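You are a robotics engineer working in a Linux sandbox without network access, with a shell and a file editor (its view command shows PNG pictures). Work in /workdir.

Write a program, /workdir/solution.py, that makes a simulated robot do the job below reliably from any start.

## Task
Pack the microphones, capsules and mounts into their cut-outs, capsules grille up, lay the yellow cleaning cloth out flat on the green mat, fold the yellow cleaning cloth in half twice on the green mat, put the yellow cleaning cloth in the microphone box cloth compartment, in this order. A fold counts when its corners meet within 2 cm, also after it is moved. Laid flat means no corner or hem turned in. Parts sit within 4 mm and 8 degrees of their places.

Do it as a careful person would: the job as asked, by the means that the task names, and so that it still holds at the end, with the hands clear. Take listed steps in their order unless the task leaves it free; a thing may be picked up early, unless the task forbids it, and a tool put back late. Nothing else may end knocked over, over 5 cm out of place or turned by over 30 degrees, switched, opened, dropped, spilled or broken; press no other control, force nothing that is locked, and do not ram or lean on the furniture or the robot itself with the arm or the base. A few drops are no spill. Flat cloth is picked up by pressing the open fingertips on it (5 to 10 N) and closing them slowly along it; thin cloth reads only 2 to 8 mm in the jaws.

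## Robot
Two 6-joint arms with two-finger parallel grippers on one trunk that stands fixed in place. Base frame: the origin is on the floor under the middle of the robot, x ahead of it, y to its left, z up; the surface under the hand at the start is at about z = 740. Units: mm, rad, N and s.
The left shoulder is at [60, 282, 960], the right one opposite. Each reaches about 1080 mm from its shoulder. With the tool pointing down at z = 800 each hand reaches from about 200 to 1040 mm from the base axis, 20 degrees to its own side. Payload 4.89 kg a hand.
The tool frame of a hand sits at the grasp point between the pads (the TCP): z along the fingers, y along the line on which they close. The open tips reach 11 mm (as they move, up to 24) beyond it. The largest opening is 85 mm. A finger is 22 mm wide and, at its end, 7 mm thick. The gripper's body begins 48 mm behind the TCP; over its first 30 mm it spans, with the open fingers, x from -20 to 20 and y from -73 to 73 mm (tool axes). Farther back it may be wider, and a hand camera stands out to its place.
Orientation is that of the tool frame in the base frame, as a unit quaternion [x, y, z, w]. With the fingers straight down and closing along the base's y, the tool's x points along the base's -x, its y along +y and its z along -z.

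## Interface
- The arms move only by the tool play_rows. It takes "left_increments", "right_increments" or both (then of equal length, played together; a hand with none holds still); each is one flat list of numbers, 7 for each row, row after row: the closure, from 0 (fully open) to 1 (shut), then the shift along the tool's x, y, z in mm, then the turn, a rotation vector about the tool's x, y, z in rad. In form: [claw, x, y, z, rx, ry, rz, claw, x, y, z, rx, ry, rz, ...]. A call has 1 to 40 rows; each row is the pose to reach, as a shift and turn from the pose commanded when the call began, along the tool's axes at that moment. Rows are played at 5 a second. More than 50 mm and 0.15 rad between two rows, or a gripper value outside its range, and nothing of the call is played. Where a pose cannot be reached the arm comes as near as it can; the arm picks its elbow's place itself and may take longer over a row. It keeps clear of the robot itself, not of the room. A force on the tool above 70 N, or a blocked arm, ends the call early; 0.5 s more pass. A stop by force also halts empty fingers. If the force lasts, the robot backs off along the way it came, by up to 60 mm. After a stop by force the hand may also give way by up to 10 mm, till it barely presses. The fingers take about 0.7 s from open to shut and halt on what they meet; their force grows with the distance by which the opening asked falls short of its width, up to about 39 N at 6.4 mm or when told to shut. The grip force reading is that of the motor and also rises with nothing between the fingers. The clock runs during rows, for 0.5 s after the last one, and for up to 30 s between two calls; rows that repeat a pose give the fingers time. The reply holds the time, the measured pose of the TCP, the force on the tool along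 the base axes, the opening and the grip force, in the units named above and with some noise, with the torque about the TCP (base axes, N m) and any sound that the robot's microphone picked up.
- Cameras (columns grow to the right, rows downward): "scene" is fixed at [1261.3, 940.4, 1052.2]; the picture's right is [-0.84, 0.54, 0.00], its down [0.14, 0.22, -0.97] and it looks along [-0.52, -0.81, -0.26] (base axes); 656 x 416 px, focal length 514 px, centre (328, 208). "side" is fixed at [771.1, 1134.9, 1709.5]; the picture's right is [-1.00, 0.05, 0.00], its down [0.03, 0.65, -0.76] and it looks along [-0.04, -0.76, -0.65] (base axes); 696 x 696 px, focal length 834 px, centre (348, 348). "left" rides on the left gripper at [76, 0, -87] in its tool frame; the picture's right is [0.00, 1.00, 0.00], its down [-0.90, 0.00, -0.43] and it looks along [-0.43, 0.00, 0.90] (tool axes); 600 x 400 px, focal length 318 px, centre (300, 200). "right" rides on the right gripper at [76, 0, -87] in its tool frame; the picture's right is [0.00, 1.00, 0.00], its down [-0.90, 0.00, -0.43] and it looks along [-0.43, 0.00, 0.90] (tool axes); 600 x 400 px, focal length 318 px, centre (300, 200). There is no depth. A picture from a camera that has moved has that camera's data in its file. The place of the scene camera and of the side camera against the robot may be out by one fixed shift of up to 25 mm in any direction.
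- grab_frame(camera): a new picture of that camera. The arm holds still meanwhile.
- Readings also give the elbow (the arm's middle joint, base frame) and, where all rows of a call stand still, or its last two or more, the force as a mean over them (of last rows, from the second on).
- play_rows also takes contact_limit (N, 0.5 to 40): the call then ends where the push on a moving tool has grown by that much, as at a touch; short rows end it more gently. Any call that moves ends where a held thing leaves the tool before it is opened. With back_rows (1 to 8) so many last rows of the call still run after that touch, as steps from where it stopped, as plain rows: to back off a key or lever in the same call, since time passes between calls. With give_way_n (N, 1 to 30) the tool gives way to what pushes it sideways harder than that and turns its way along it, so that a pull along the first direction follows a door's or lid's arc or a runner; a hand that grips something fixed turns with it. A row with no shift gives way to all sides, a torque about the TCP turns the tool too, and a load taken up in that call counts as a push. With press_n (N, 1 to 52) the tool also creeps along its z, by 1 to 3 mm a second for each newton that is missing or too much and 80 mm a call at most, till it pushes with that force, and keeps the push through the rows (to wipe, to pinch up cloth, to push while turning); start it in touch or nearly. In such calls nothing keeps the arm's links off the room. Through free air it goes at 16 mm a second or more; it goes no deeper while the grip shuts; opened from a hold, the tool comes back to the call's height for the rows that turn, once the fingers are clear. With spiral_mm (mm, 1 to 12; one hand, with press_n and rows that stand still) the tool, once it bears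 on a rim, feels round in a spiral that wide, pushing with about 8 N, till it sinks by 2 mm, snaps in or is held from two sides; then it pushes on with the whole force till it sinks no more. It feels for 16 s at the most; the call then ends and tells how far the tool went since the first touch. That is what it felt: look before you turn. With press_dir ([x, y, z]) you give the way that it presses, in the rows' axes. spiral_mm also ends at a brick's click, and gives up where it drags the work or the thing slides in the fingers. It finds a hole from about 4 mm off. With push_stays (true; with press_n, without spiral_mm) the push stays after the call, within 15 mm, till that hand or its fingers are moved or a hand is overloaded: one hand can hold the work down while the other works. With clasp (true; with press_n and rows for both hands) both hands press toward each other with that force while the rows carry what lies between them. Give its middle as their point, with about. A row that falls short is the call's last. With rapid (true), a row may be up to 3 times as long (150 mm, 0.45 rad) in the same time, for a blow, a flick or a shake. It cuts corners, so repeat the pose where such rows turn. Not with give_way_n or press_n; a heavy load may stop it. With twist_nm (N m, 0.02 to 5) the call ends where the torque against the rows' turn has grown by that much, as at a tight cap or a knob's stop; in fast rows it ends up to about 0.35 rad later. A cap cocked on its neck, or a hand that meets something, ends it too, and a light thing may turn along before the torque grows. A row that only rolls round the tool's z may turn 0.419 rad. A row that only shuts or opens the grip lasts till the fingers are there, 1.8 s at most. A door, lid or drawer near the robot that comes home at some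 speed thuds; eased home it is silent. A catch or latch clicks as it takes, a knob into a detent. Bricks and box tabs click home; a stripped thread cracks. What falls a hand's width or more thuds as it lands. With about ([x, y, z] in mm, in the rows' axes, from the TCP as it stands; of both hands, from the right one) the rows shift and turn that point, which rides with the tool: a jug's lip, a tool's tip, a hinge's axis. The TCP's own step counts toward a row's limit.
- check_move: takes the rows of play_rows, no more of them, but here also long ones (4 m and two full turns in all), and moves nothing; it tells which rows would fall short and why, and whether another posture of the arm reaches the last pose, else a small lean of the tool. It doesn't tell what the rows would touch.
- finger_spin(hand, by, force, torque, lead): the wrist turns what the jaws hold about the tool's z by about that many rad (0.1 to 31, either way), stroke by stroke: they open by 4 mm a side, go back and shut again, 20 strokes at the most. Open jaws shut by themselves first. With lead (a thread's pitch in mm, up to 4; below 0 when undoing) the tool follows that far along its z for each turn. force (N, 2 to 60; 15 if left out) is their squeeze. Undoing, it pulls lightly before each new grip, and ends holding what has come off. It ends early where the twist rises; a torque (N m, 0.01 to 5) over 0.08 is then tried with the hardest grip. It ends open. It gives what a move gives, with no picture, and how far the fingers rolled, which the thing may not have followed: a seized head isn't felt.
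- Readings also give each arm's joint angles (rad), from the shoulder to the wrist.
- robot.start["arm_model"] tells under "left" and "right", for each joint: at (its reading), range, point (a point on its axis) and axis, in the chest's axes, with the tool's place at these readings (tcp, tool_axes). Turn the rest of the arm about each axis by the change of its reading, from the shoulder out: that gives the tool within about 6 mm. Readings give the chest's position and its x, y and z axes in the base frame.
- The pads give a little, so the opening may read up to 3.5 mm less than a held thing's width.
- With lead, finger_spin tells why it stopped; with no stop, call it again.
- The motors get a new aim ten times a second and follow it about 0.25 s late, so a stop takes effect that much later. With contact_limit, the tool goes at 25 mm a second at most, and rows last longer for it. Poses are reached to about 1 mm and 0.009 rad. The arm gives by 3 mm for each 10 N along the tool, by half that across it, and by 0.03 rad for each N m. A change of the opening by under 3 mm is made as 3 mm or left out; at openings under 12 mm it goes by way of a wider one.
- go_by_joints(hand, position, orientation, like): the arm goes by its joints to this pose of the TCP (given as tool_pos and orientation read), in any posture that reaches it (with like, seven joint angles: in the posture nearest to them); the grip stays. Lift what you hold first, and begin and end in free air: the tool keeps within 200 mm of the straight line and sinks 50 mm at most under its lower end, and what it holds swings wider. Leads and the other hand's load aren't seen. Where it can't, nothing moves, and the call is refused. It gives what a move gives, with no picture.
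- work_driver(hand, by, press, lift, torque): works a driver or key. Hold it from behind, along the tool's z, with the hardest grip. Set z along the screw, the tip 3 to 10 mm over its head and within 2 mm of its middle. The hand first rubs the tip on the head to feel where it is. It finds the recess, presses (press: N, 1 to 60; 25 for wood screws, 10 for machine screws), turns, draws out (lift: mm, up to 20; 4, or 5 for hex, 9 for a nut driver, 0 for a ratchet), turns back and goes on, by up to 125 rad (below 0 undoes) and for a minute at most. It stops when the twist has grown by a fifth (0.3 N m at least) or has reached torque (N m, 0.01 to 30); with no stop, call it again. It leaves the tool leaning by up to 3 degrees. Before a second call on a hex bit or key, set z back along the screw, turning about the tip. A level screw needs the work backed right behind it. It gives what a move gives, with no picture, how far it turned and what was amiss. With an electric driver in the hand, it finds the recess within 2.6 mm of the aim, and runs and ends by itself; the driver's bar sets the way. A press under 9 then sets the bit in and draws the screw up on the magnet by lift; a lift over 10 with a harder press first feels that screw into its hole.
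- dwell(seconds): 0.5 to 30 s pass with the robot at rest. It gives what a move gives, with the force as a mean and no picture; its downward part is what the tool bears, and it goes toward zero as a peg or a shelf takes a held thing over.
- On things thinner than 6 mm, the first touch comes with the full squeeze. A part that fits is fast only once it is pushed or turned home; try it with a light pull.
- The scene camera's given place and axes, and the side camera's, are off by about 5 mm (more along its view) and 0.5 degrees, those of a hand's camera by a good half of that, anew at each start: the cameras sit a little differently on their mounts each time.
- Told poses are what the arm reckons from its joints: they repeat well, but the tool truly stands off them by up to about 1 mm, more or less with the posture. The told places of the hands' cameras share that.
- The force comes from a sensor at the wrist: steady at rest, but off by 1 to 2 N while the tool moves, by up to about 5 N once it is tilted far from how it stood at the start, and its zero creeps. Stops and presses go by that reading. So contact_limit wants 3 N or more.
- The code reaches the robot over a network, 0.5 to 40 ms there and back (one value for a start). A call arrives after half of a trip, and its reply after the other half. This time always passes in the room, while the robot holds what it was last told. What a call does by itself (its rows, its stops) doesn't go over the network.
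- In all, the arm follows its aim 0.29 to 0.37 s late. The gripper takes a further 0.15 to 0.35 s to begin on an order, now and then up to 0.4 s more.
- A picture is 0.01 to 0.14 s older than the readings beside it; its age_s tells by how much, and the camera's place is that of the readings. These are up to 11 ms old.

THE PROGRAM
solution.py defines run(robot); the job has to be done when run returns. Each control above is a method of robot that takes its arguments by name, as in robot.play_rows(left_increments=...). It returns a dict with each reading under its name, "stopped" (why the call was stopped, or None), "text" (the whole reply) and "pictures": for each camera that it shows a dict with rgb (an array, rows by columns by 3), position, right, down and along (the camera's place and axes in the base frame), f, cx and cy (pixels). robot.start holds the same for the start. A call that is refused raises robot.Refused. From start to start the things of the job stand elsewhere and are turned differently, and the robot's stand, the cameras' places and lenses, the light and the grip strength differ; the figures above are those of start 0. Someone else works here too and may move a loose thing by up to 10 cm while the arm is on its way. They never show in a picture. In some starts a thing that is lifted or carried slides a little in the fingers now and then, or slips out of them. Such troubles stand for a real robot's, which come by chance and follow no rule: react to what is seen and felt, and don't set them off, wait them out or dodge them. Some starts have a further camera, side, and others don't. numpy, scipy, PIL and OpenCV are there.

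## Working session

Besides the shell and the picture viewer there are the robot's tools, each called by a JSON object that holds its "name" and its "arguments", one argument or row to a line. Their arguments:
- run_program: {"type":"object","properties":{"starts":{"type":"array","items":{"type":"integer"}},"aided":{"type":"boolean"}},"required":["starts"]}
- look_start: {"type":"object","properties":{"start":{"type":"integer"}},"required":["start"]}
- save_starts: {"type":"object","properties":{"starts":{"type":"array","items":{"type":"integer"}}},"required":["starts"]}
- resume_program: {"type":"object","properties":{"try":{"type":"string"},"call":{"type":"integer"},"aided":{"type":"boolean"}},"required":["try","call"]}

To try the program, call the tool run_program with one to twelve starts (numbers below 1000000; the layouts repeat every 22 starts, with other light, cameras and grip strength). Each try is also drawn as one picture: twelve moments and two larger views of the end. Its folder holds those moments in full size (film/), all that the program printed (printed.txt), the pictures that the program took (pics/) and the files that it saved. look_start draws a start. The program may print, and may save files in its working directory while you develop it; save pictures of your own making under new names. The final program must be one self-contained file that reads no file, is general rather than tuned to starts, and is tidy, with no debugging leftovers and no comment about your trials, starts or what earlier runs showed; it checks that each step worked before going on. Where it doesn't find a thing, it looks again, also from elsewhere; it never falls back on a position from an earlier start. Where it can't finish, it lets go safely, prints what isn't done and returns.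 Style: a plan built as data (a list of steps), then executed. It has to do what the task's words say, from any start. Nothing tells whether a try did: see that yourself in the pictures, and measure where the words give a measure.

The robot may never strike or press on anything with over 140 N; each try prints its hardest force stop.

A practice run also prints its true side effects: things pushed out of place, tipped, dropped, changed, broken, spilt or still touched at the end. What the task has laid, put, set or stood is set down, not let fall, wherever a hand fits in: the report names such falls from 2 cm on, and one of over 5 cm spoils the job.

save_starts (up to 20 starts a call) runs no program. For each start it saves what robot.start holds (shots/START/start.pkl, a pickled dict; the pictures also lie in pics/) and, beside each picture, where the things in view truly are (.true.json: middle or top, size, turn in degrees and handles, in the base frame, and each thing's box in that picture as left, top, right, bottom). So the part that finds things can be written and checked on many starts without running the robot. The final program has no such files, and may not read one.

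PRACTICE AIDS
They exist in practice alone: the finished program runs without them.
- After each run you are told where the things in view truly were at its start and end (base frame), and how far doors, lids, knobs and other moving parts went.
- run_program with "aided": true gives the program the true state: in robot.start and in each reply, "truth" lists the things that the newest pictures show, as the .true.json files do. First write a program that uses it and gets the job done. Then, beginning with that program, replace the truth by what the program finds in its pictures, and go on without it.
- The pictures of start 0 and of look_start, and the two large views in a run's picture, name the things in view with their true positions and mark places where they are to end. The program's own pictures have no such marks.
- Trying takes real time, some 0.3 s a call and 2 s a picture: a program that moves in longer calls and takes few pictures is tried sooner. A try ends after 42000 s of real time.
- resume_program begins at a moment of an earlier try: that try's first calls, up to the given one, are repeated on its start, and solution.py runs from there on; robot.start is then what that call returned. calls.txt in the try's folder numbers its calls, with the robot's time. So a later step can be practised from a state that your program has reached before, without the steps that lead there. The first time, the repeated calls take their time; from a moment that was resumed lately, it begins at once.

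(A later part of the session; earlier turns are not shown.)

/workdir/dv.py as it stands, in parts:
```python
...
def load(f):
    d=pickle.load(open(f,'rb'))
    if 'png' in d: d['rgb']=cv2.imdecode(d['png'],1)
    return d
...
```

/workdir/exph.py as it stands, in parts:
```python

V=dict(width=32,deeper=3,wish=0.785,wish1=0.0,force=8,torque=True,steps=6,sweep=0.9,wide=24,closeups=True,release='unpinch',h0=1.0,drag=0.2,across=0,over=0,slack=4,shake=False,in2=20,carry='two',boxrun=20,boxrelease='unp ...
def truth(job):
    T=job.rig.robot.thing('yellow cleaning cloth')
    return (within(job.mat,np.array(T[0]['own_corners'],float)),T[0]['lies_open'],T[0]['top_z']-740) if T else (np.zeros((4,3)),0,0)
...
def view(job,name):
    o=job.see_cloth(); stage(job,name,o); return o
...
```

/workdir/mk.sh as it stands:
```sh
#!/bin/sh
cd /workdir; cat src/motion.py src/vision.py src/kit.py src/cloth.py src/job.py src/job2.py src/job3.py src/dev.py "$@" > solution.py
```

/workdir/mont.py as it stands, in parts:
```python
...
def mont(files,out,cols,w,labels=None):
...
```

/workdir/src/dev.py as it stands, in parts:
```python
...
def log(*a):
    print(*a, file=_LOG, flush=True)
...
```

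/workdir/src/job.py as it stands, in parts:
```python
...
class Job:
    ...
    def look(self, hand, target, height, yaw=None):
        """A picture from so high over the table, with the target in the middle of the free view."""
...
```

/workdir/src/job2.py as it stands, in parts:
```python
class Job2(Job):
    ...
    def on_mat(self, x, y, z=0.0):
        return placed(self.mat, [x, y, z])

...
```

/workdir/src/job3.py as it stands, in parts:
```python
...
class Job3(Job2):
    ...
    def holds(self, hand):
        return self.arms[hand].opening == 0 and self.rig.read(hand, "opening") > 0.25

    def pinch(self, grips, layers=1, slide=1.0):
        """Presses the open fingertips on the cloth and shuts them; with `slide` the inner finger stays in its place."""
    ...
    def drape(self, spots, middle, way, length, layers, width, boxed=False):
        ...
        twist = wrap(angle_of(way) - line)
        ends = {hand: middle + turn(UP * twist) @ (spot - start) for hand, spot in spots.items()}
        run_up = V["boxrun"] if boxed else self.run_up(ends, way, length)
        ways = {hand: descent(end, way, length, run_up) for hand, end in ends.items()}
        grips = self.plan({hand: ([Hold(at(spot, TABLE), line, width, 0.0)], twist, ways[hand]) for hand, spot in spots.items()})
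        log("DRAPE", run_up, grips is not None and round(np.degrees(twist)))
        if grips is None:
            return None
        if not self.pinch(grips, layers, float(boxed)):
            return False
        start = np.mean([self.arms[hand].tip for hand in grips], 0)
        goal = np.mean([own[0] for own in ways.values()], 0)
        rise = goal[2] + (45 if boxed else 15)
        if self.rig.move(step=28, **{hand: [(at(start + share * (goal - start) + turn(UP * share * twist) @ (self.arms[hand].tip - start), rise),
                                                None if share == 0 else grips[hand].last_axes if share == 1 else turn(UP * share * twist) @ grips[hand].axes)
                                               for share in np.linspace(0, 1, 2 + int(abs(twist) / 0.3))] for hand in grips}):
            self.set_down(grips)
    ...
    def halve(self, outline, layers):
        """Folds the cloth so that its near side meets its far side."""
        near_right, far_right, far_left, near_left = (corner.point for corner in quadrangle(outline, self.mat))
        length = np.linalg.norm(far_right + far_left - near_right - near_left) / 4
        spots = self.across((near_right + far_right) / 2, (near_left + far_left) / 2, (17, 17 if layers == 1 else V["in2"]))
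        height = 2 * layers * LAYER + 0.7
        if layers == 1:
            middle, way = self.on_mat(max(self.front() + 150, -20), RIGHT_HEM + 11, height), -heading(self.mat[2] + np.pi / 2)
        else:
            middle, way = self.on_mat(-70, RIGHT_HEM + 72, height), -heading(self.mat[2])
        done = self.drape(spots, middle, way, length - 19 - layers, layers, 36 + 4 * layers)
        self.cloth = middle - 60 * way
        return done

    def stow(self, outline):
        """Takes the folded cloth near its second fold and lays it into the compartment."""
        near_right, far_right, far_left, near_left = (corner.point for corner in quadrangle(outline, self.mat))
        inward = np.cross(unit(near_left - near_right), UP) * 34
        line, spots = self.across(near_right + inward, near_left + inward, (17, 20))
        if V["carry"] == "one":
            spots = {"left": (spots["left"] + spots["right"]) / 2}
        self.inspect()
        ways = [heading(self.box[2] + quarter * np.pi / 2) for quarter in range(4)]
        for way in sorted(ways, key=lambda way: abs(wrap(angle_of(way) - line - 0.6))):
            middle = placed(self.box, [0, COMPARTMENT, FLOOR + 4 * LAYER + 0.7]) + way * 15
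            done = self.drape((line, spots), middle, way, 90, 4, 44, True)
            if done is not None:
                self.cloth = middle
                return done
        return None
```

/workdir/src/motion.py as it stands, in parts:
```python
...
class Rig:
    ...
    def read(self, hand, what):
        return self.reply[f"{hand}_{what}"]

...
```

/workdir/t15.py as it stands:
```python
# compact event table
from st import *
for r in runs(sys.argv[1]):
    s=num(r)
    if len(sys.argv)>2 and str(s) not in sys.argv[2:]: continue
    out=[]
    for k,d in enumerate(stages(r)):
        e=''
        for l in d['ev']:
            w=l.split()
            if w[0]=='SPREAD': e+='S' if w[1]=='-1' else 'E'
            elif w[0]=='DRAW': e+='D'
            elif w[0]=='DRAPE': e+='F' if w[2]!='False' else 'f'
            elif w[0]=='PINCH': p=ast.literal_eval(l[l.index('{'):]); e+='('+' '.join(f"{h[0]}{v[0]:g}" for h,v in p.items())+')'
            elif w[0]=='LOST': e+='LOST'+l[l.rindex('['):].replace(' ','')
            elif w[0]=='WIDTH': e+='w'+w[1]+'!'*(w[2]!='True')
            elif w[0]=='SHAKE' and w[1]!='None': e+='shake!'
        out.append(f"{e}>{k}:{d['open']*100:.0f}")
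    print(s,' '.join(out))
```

View /workdir/v/a.jpg

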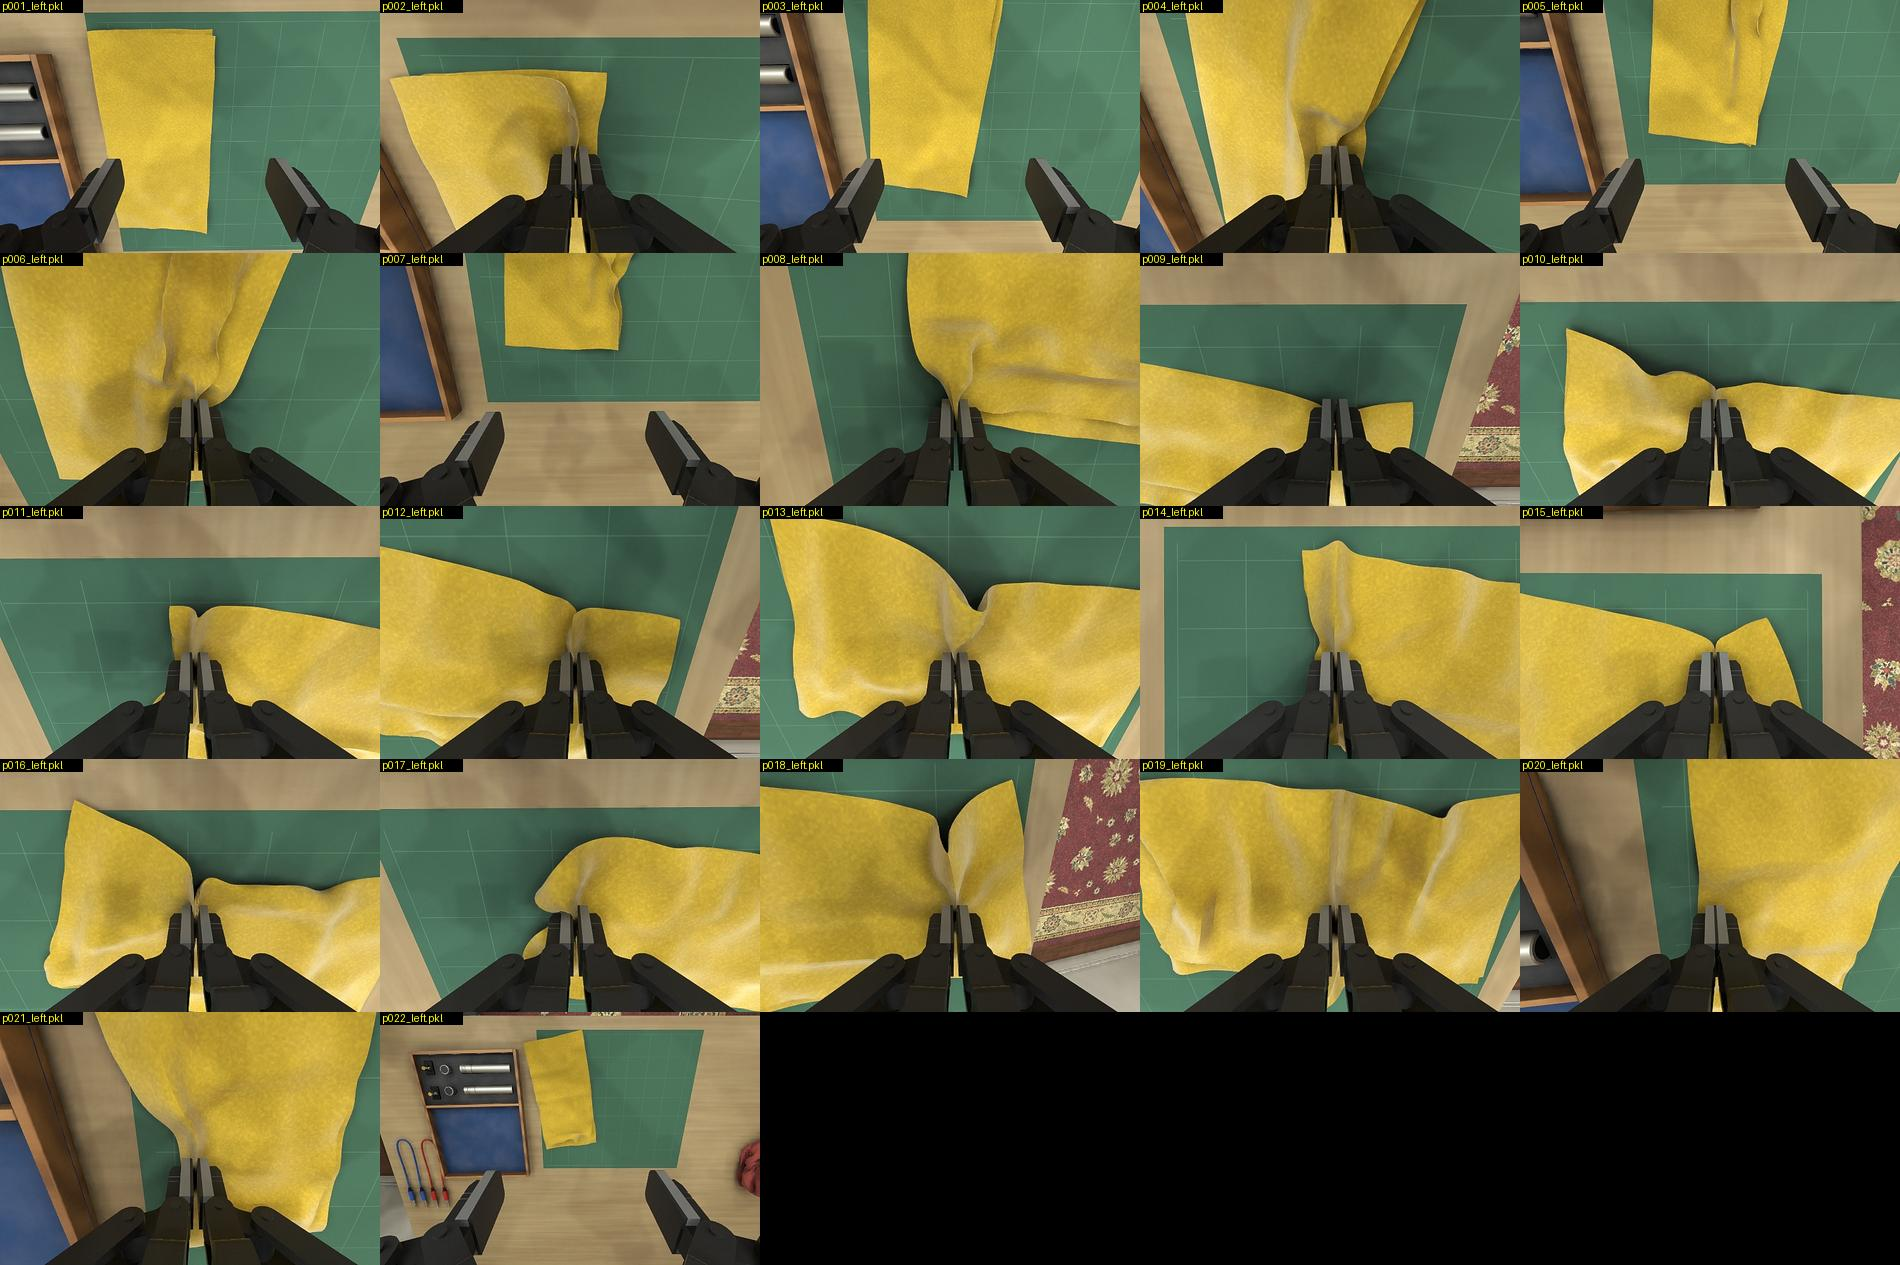

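```bash
cd /workdir; cat runs/019_start1/log.txt | cut -c1-250 | head -80; ls runs/019_start1 runs/019_start1/film
```

```text
  #1 t=345.3 n=10 l [736.1, 346.3, 905.7] F[-0.1, -0.2, 0.3] o85.1 g0.0
  #2 pic p001 left [[897, 218, 755], [696, 425, 748], [688, 429, 741], [895, 219, 747]] 0.52 755.0
  #3 t=347.4 n=6 l [720.4, 384.3, 770.2] F[-0.1, 0.0, 0.2] o43.5 g0.1
  #4 t=349.3 n=6 l [720.0, 384.1, 764.4] F[-0.6, 1.5, 7.5] o44.2 g1.8
  #5 t=351.6 n=8 l [704.6, 369.8, 765.7] F[1.3, 1.2, 7.6] o1.6 g24.3
  #6 t=352.9 n=3 l [703.6, 369.0, 778.3] F[0.1, -0.1, -0.1] o1.6 g24.9
  #7 pic p002 left [[895, 225, 754], [671, 396, 779], [677, 417, 741], [893, 226, 747]] 0.49 779.0
TEST edge t.1 open 1.6 1.6 h -0.4 F 7.5 7.6 arm -23 2 [[122, -53], [-157, -91], [-168, -71], [120, -54]]
  #8 t=353.9 n=2 l [704.0, 369.1, 766.0] F[-0.3, -0.2, 3.7] o1.6 g24.1
  #9 t=356.4 n=9 l [722.8, 388.3, 764.0] F[-0.4, -1.0, 2.7] o57.0 g0.5
  #10 t=357.5 n=2 l [723.6, 388.9, 798.1] F[0.1, -0.1, -0.1] o56.3 g0.0
  #11 t=359.6 n=7 l [786.1, 298.0, 904.9] F[0.2, 0.1, -0.2] o85.1 g0.0
  #12 pic p003 left [[896, 220, 754], [715, 444, 751], [713, 455, 741], [894, 220, 747]] 0.51 754.0
  #13 t=361.7 n=6 l [785.2, 351.9, 772.9] F[0.2, -0.2, 0.1] o44.2 g0.1
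  #14 t=363.6 n=6 l [784.3, 351.0, 767.7] F[0.4, 2.5, 7.9] o44.5 g0.9
  #15 t=365.8 n=8 l [770.8, 335.7, 766.4] F[0.6, 0.9, 6.4] o1.6 g23.9
  #16 t=367.1 n=3 l [769.6, 335.5, 779.8] F[0.0, -0.2, -0.3] o1.6 g23.7
  #17 pic p004 left [[892, 230, 752], [722, 435, 747], [717, 448, 741], [890, 228, 747]] 0.48 768.0
TEST edge t.25 open 1.6 1.6 h -0.8 F 7.9 6.4 arm -25 2 [[116, -52], [-149, -27], [-162, -21], [116, -54]]
  #18 t=368.2 n=2 l [769.6, 335.6, 767.0] F[-0.3, -0.5, 2.7] o1.6 g23.3
  #19 t=370.7 n=9 l [789.5, 356.3, 768.6] F[-0.6, -0.7, 2.4] o56.3 g0.1
  #20 t=371.8 n=2 l [789.0, 356.5, 802.1] F[0.2, -0.2, -0.3] o56.3 g0.0
  #21 t=373.9 n=7 l [833.3, 248.3, 905.2] F[0.3, 0.0, -0.2] o85.1 g0.0
  #22 pic p005 left [[910, 254, 753], [743, 467, 747], [734, 484, 741], [911, 247, 746]] 0.51 757.0
  #23 t=376.0 n=6 l [849.5, 316.0, 767.3] F[0.3, -0.1, 0.2] o44.2 g0.1
  #24 t=377.9 n=6 l [849.7, 315.7, 763.2] F[-1.3, 0.5, 8.3] o44.8 g1.7
  #25 t=380.1 n=8 l [833.8, 300.9, 765.9] F[1.5, 2.0, 8.4] o1.9 g29.9
  #26 t=381.4 n=3 l [832.7, 300.8, 777.6] F[0.0, -0.1, 0.0] o1.9 g29.9
  #27 pic p006 left [[901, 264, 759], [763, 462, 747], [757, 478, 741], [903, 271, 746]] 0.47 767.0
TEST edge t0 open 1.9 1.9 h 1.2 F 8.3 8.4 arm 20 10 [[99, -21], [-139, 21], [-155, 28], [95, -15]]
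  #28 t=382.5 n=2 l [833.0, 300.5, 766.3] F[-0.8, -0.1, 7.1] o1.9 g29.2
  #29 t=385.0 n=9 l [851.7, 320.0, 764.1] F[-0.1, -0.5, 0.2] o56.3 g0.1
  #30 t=386.1 n=2 l [851.8, 319.4, 798.9] F[0.1, 0.0, -0.3] o56.3 g0.1
  #31 t=388.2 n=7 l [876.0, 204.7, 906.4] F[0.2, -0.1, 0.2] o85.1 g0.1
  #32 pic p007 left [[902, 256, 762], [760, 464, 747], [754, 480, 741], [905, 258, 747]] 0.49 762.0
  #33 t=392.1 n=15 l [890.3, 271.7, 767.5] F[0.1, -0.2, 0.5] o44.2 g0.1
  #34 t=393.9 n=6 l [890.6, 271.5, 763.4] F[0.5, 1.3, 7.8] o44.8 g1.4
  #35 t=397.6 n=8 l [889.4, 272.1, 766.2] F[-0.8, 1.2, 7.4] o2.6 g33.5
  #36 t=398.9 n=3 l [889.1, 271.5, 778.0] F[0.2, 0.1, -0.4] o2.6 g33.7
  #37 pic p008 left [[889, 271, 761], [757, 468, 747], [752, 481, 741], [887, 270, 759]] 0.48 775.0
TEST margin open 2.6 2.6 h -0.0 F 7.8 7.4 arm 27 -4 [[85, -25], [-148, 21], [-160, 27], [84, -27]]
  #38 t=400.0 n=2 l [889.1, 271.6, 766.4] F[-1.1, 0.2, 6.3] o2.6 g33.8
  #39 t=404.1 n=9 l [889.2, 271.2, 762.4] F[0.5, -0.4, 2.3] o56.3 g0.3
  #40 t=405.2 n=2 l [889.1, 271.4, 796.4] F[0.2, -0.2, -0.1] o56.3 g0.1
  #41 t=408.1 n=8 l [672.8, 331.0, 765.5] F[0.3, 0.1, 0.3] o43.2 g0.0
  #42 t=410.0 n=6 l [673.6, 331.0, 763.3] F[-1.7, 0.0, 7.4] o43.5 g1.0
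  #43 t=417.3 n=24 l [673.2, 330.9, 765.5] F[0.8, -0.4, 8.5] o1.9 g34.0
  #44 t=418.5 n=3 l [672.0, 330.8, 777.7] F[0.1, -0.1, -0.4] o1.6 g34.0
  #45 pic p009 left [[893, 253, 749], [739, 469, 747], [733, 481, 741], [890, 253, 746]] 0.47 771.0
TEST slow open 1.9 1.6 h 1.3 F 7.4 8.5 arm -0 4 [[101, -35], [-161, 9], [-174, 13], [99, -37]]
  #46 t=419.6 n=2 l [672.5, 330.9, 765.6] F[-0.7, 0.3, 5.5] o1.6 g33.9
  #47 t=428.3 n=9 l [672.4, 331.0, 761.2] F[-0.5, -0.2, 4.9] o56.0 g1.2
  #48 t=429.4 n=2 l [672.0, 330.9, 794.4] F[0.2, 0.3, -0.2] o55.7 g0.0
  #49 t=431.1 n=5 l [729.4, 274.0, 765.2] F[0.3, 0.0, -0.1] o43.5 g0.1
  #50 t=432.9 n=6 l [729.4, 274.5, 763.8] F[-1.0, -0.8, 8.4] o44.2 g1.2
  #51 t=435.6 n=3 l [730.9, 274.0, 765.9] F[1.0, -0.5, 7.9] o1.9 g33.4
  #52 t=436.9 n=3 l [730.1, 274.7, 777.9] F[0.1, 0.0, -0.5] o1.9 g33.3
  #53 pic p010 left [[875, 252, 745], [745, 464, 746], [740, 476, 741], [875, 252, 744]] 0.43 775.0
TEST fast open 1.9 1.9 h 1.8 F 8.4 7.9 arm -2 -5 [[89, -48], [-153, 10], [-165, 15], [89, -48]]
  #54 t=438.0 n=2 l [730.4, 274.5, 766.3] F[-0.9, -0.3, 6.4] o1.9 g33.3
  #55 t=441.3 n=9 l [728.2, 274.9, 761.6] F[0.1, 0.2, 2.3] o56.0 g0.5
  #56 t=442.3 n=2 l [727.9, 274.7, 796.0] F[0.2, 0.2, -0.2] o55.7 g0.0
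  #57 t=444.2 n=6 l [793.5, 210.6, 766.5] F[0.5, 0.0, -0.1] o44.5 g0.0
  #58 t=446.1 n=6 l [794.2, 210.1, 763.6] F[-4.0, -0.5, 20.1] o45.4 g5.0
  #59 t=453.4 n=8 l [795.4, 211.3, 766.0] F[-1.1, -0.2, 20.7] o6.1 g6.9
  #60 t=455.3 n=3 l [792.6, 210.8, 770.8] F[0.1, 0.1, -0.1] o3.2 g33.7
  #61 pic p011 left [[885, 236, 745], [742, 464, 746], [737, 476, 741], [881, 231, 742]] 0.46 764.0
TEST F20 open 6.1 3.2 h 1.6 F 20.1 20.7 arm 7 1 [[107, -52], [-155, 8], [-167, 13], [108, -59]]
  #62 t=456.4 n=2 l [793.3, 211.3, 766.1] F[-3.2, -0.5, 18.7] o3.2 g33.6
  #63 t=460.5 n=9 l [790.5, 211.1, 762.5] F[0.1, 0.6, 1.7] o56.0 g1.1
  #64 t=461.6 n=2 l [790.0, 211.3, 796.5] F[0.1, 0.1, -0.3] o55.7 g0.1
  #65 t=463.7 n=7 l [697.4, 356.2, 766.3] F[0.0, 0.3, 0.4] o43.5 g0.0
  #66 t=465.5 n=6 l [699.2, 355.5, 762.5] F[-5.1, -1.6, 39.1] o47.4 g9.7
  #67 t=474.0 n=8 l [699.6, 357.2, 765.9] F[-4.2, 3.4, 41.2] o7.0 g6.2
  #68 t=476.0 n=3 l [697.5, 356.5, 765.9] F[1.5, 0.1, 6.0] o2.9 g33.5
  #69 pic p012 left [[882, 245, 746], [732, 464, 747], [727, 474, 741], [879, 241, 742]] 0.44 766.0
TEST F40 open 7.0 2.9 h 0.5 F 39.1 41.2 arm 11 -5 [[99, -48], [-162, 1], [-173, 4], [99, -53]]
  #70 t=476.9 n=1 l [698.3, 356.7, 766.0] F[-0.2, -0.6, 2.9] o2.9 g33.3
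  #71 t=480.7 n=9 l [697.1, 355.8, 761.5] F[-0.3, 0.3, 2.6] o56.3 g0.5
  #72 t=481.8 n=2 l [696.7, 355.9, 795.5] F[0.1, 0.1, -0.1] o56.3 g0.0
runs/019_start1:
calls.txt
film
film.png
log.txt
p001_left.pkl
p002_left.pkl
p003_left.pkl
p004_left.pkl
p005_left.pkl
p006_left.pkl
p007_left.pkl
p008_left.pkl
p009_left.pkl
p010_left.pkl
p011_left.pkl
p012_left.pkl
p013_left.pkl
p014_left.pkl
p015_left.pkl
p016_left.pkl
p017_left.pkl
p018_left.pkl
p019_left.pkl
p020_left.pkl
p021_left.pkl
p022_left.pkl
pics
printed.txt
solution.py

runs/019_start1/film:
00_0s.png
01_29s.png
02_61s.png
03_85s.png
04_109s.png
05_138s.png
06_190s.png
07_240s.png
08_303s.png
09_381s.png
10_506s.png
11_627s.png
```

```bash
cd /workdir && cat > t17.py <<'E'
from st import *
r=sys.argv[1]; ims=[];labs=[]
for k in sys.argv[4:]:
    f=glob.glob(r+'/p%03d_*.pkl'%int(k))[0]; d=load(f); ims.append(d['rgb']); labs.append(f.split('/')[-1])
mont(ims,'v/a.jpg',int(sys.argv[2]),int(sys.argv[3]),labs)
E
python3 t17.py runs/019_start1 3 600 10 11 12 13 14 17 18 19 21; grep -E "pic|TEST" runs/019_start1/log.txt | tail -32 | cut -c1-170; python3 t15.py 018 1 3 19 20 | cut -c1-220 | tail -70
```

```text
TEST edge t0 open 1.9 1.9 h 1.2 F 8.3 8.4 arm 20 10 [[99, -21], [-139, 21], [-155, 28], [95, -15]]
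  #32 pic p007 left [[902, 256, 762], [760, 464, 747], [754, 480, 741], [905, 258, 747]] 0.49 762.0
  #37 pic p008 left [[889, 271, 761], [757, 468, 747], [752, 481, 741], [887, 270, 759]] 0.48 775.0
TEST margin open 2.6 2.6 h -0.0 F 7.8 7.4 arm 27 -4 [[85, -25], [-148, 21], [-160, 27], [84, -27]]
  #45 pic p009 left [[893, 253, 749], [739, 469, 747], [733, 481, 741], [890, 253, 746]] 0.47 771.0
TEST slow open 1.9 1.6 h 1.3 F 7.4 8.5 arm -0 4 [[101, -35], [-161, 9], [-174, 13], [99, -37]]
  #53 pic p010 left [[875, 252, 745], [745, 464, 746], [740, 476, 741], [875, 252, 744]] 0.43 775.0
TEST fast open 1.9 1.9 h 1.8 F 8.4 7.9 arm -2 -5 [[89, -48], [-153, 10], [-165, 15], [89, -48]]
  #61 pic p011 left [[885, 236, 745], [742, 464, 746], [737, 476, 741], [881, 231, 742]] 0.46 764.0
TEST F20 open 6.1 3.2 h 1.6 F 20.1 20.7 arm 7 1 [[107, -52], [-155, 8], [-167, 13], [108, -59]]
  #69 pic p012 left [[882, 245, 746], [732, 464, 747], [727, 474, 741], [879, 241, 742]] 0.44 766.0
TEST F40 open 7.0 2.9 h 0.5 F 39.1 41.2 arm 11 -5 [[99, -48], [-162, 1], [-173, 4], [99, -53]]
  #77 pic p013 left [[876, 248, 746], [733, 461, 748], [728, 473, 741], [874, 245, 742]] 0.43 782.0
TEST F3 open 1.9 1.9 h 1.7 F 2.9 2.7 arm 7 -22 [[92, -50], [-160, -1], [-172, 4], [93, -54]]
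  #85 pic p014 left [[864, 244, 763], [735, 463, 747], [729, 475, 741], [859, 247, 767]] 0.44 775.0
TEST lean open 2.9 2.9 h 1.3 F 8.6 10.1 arm 13 -3 [[87, -62], [-160, 2], [-172, 6], [81, -63]]
  #93 pic p015 left [[872, 240, 746], [695, 457, 748], [687, 464, 741], [871, 245, 744]] 0.44 764.0
TEST lean25 open 7.7 2.6 h 0.9 F 24.2 29.4 arm 7 -0 [[95, -59], [-184, -30], [-194, -31], [91, -56]]
  #101 pic p016 left [[853, 231, 744], [707, 464, 749], [701, 473, 741], [857, 236, 744]] 0.43 769.0
TEST held open 5.1 1.9 h 1.6 F 8.5 11.6 arm 7 -17 [[88, -78], [-180, -17], [-191, -15], [87, -72]]
  #109 pic p017 left [[867, 218, 756], [721, 451, 747], [715, 459, 741], [877, 223, 744]] 0.45 776.0
TEST w80 open 8.0 2.9 h 0.3 F 8.6 8.3 arm 35 -3 [[107, -78], [-161, -16], [-171, -15], [111, -67]]
  #117 pic p018 left [[850, 248, 744], [673, 465, 745], [666, 470, 741], [868, 266, 743]] 0.45 780.0
TEST tilt open 2.6 2.6 h -0.7 F 6.5 6.0 arm -24 2 [[74, -69], [-205, -40], [-213, -42], [74, -43]]
  #125 pic p019 left [[857, 245, 744], [704, 452, 747], [697, 457, 741], [875, 264, 743]] 0.43 771.0
TEST slide open 3.8 3.8 h 1.7 F 6.6 8.3 arm 1 -10 [[81, -66], [-174, -28], [-182, -29], [80, -40]]
  #133 pic p020 left [[887, 221, 743], [712, 443, 748], [705, 450, 741], [904, 240, 742]] 0.48 761.0
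TEST crease t.1 open 0.0 0.0 h -0.2 F 7.7 7.0 arm -45 -3 [[119, -62], [-162, -28], [-172, -28], [118, -36]]
  #141 pic p021 left [[868, 220, 744], [658, 411, 747], [650, 416, 741], [882, 241, 741]] 0.45 768.0
TEST crease t0 open 2.9 2.9 h 1.6 F 6.7 7.5 arm -14 -3 [[106, -76], [-177, -89], [-186, -91], [101, -51]]
  #146 pic p022 left [[872, 226, 744], [656, 412, 747], [649, 416, 741], [885, 246, 741]] 0.49 761.0
STAGE {'name': 'end', 'pic': 22, 't': 626.7, 'true': [[105.0, -69.0, 4.0], [-179.0, -90.0, 7.0], [-187.0, -92.0, 1.0], [100.0, -45.0, 1.0]], 'open': 0.49, 'top': 21.0, 'a
1 >0:29 D(l1.9)>1:67 S(l1.9 r1.6)w224>2:91 E(l1.9 r1.6)w202>3:98 F(l1.9 r1.9)>4:52 F(l1.9 r1.6)>5:35 F(l2.6)>6:23
3 >0:28 D(l3.1)>1:45 E(l1.7 r1.9)w234>2:71 S(l1.9 r0.7)w241!>3:95 S(l1.9 r1.7)w215>4:96 E(l0 r1.7)(l1.9)w217>5:97 F(l1.9 r1.9)>6:50 F(l1.9 r1.9)>7:33 F(l3.6 r3.1)>8:29
19 >0:25 D(l1.9)>1:34 S(l0 r2.4)(l1.9)w157>2:72 S(l1.7 r1.9)w202>3:93 S(l1.9 r1.7)w239>4:94 S(l1.7 r1.7)w225>5:88 E(l1.9 r1.7)w214>6:92 S(l1.9 r1.9)w198>7:90 E(l0 r1.9)(l1.7)w221>8:99 F(l1.9 r1.9)>9:51 F(l1.9 r1.7)>10:31
20 >0:25 D(l1.6)>1:41 E(l2 r1.6)w175>2:92 S(l2 r2)w198>3:95 E(l2 r2)w235>4:96 S(l2 r2.4)w193>5:93 S(l2 r2.4)w195>6:97 F(l2 r2)>7:49 F(l2 r2.4)>8:30 F(l4 r2.8)>9:25
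```

View /workdir/v/a.jpg

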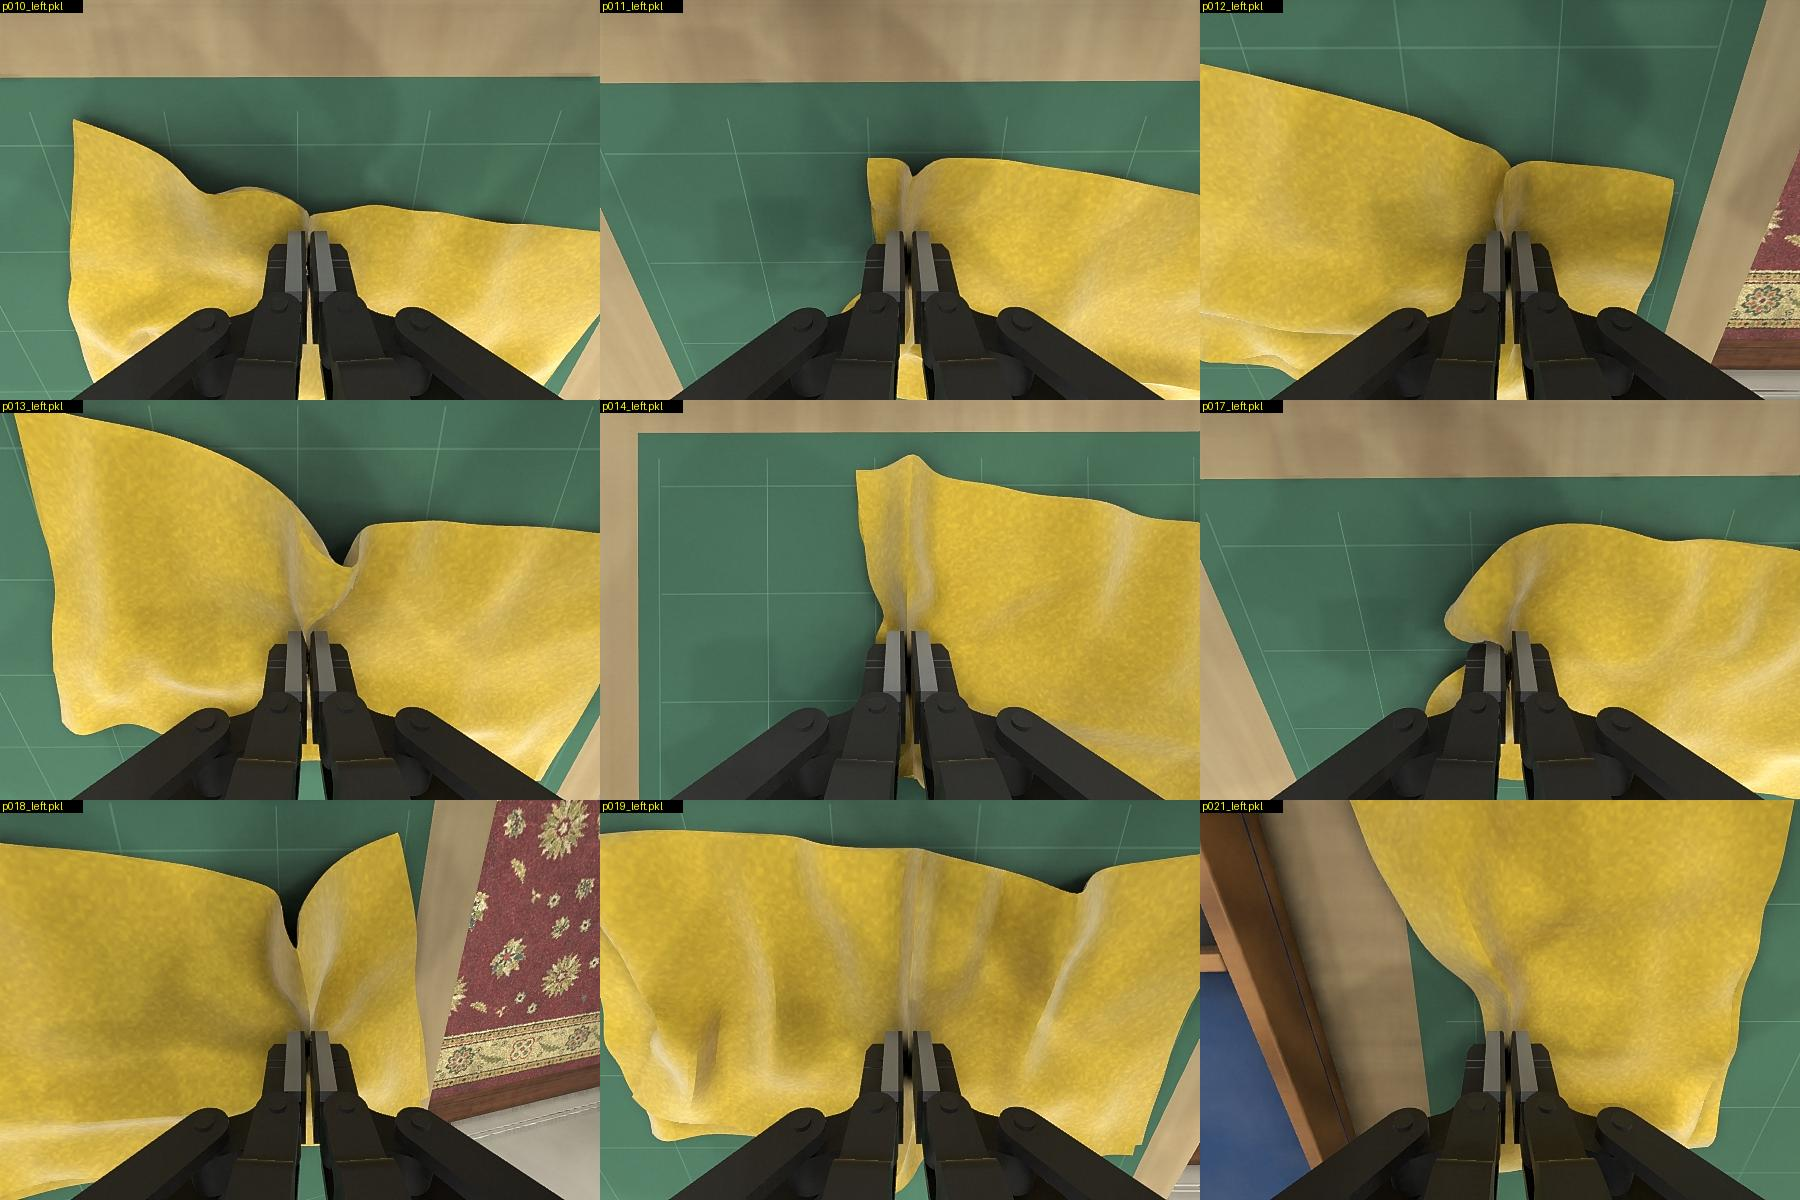

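```bash
cd /workdir
python3 - <<'E'
s=open('src/job3.py').read()
s=s.replace('''return self.arms[hand].opening == 0 and self.rig.read(hand, "opening") > 0.25''','''return self.arms[hand].opening == 0 and self.rig.read(hand, "opening") > 0.25 and self.rig.read(hand, "grip_force") > 1.5''')
s=s.replace('''self.pinch(grips, layers, float(boxed))''','''self.pinch(grips, layers, V["slide%d" % layers])''')
s=s.replace('''layers, 36 + 4 * layers)''','''layers, V["width%d" % layers])''').replace('''way, 90, 4, 44, True)''','''way, 90, 4, V["width4"], True)''')
s=s.replace('''(17, 17 if layers == 1 else V["in2"])''','''(17, 17) if layers == 1 else (V["in2r"], V["in2"])''')
open('src/job3.py','w').write(s)
s=open('exph.py').read()
s=s.replace("boxrelease='unpinch')","boxrelease='unpinch',slide1=0.,slide2=0.,slide4=1.,width1=40,width2=44,width4=44,in2r=17)")
open('exph.py','w').write(s)
E
cat > exp16.py <<'E'
def spreadof(job):
    c=truth(job)[0][:,:2]; return np.linalg.norm(c[:,None]-c,axis=2).max()
def main(robot):
    job=Job3(robot); job.errors['left']=np.r_[-3.3,0.2,2.5,np.radians([-0.25,0.2,0.26])]; job.mat=np.r_[846.3,348.7,np.radians(-45)]; job.box=np.r_[607,68,np.radians(-134)]
    job.cloth=job.on_mat(-20,-120); V.update(VAR); log('VAR',VAR)
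    o=view(job,'fold1'); job.halve(o,2); o=view(job,'fold2'); job.look('left',job.cloth,260,job.mat[2]); log('SPREADOF',spreadof(job))
E
cat > var.sh <<'E'
#!/bin/bash
# var.sh expN.py "dict(...)"
echo "VAR=$2" > /tmp/var.py; ./mk.sh exph.py /tmp/var.py $1
E
chmod +x var.sh; cat mk.sh src/dev.py fake5.py; ./var.sh exp16.py "dict(slide2=1.)"; python3 fake5.py 1 | tail
```

```text
#!/bin/sh
cd /workdir; cat src/motion.py src/vision.py src/kit.py src/cloth.py src/job.py src/job2.py src/job3.py src/dev.py "$@" > solution.py


import pickle, time, io
np.set_printoptions(precision=1, suppress=True, linewidth=200, legacy='1.25')
_T0 = time.time()
_LOG = open("log.txt", "w")
def log(*a):
    print(*a, file=_LOG, flush=True)
class DevRobot:
    def __init__(s, robot):
        s.r = robot; s.start = dict(robot.start); s.start.setdefault('arm_model', {'left': {'point': [[60, 420, 0]]}, 'right': {'point': [[60, -420, 0]]}}); s.Refused = robot.Refused; s.n = 0; s.truth = robot.start.get("truth"); s.t = 0; s.last = robot.start; s.calls = 0
    def __getattr__(s, name):
        f = getattr(s.r, name)
        def g(**kw):
            r = f(**kw); s.calls += 1
            if r.get("truth"): s.truth = r["truth"]
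            if "time" in r:
                s.t = r["time"]; s.last = r
                hs = [h for h in HANDS if h + "_increments" in kw]
                log(f"  #{s.calls} t={s.t} n={max([len(kw[h+'_increments'])//7 for h in hs] or [0])}", *[f"{h[0]} {r[h+'_tool_pos']} F{r[h+'_force']} o{r[h+'_opening']} g{r[h+'_grip_force']}" for h in hs], *([r["stopped"][:150]] if r["stopped"] else []), *[f"{k}: {v}" for k, v in r.items() if "sound" in k or "short" in k or "heard" in k])
            if name == "grab_frame":
                s.n += 1
                p = r["pictures"][kw["camera"]]
                d = {k: v for k, v in p.items() if k != "rgb"}
                d.update(png=cv2.imencode(".png", p["rgb"])[1], truth=r.get("truth"), reading={k: v for k, v in s.last.items() if k not in ("pictures", "text", "truth")}, call=s.calls)
                pickle.dump(d, open(f"p{s.n:03d}_{kw['camera']}.pkl", "wb"))
                c = s.thing("yellow cleaning cloth")
                log(f"  #{s.calls} pic p{s.n:03d} {kw['camera']}", *([np.array(c[0]["own_corners"]).astype(int).tolist(), c[0]["lies_open"], c[0]["top_z"]] if c and r.get("truth") else []))
            return r
        return g
    def thing(s, name):
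        return [x for x in (s.truth or []) if x["name"] == name]
from fake2 import *
f=Fake2(int(sys.argv[1])); os.makedirs('/tmp/f',exist_ok=True); os.chdir('/tmp/f'); os.environ['W']='2'
f.poly=square(-168,-200,300,150); pr=f.play_rows; f.play_rows=lambda **kw: dict(pr(**kw),stopped=None,left_force=[0,0,8])
runpy.run_path('/workdir/solution.py')['run'](f); print('ok',f.t); os.system('grep -v "^  #" log.txt | cut -c1-150| tail -6')
TORQUE {'left': (8, 0.0), 'right': (0.0, 0.0)}
PINCH 1 2 {'left': (2.0, 0.1, 0), 'right': (2.0, 0.0, 9)}
TORQUE {'left': (8, 0.0), 'right': (0.0, 0.0)}
PINCH 2 2 {'left': (2.0, 0.1, 0), 'right': (2.0, 0.0, 9)}
STAGE {'name': 'fold2', 'pic': 2, 't': 32.9, 'true': [[21.0, 220.0, 1.0], [-30.0, 304.0, 0.0], [-102.0, 421.0, 3.0], [-74.0, 225.0, 2.0]], 'open': 0.2
SPREADOF 236.48467180770936
ok 35.4
```

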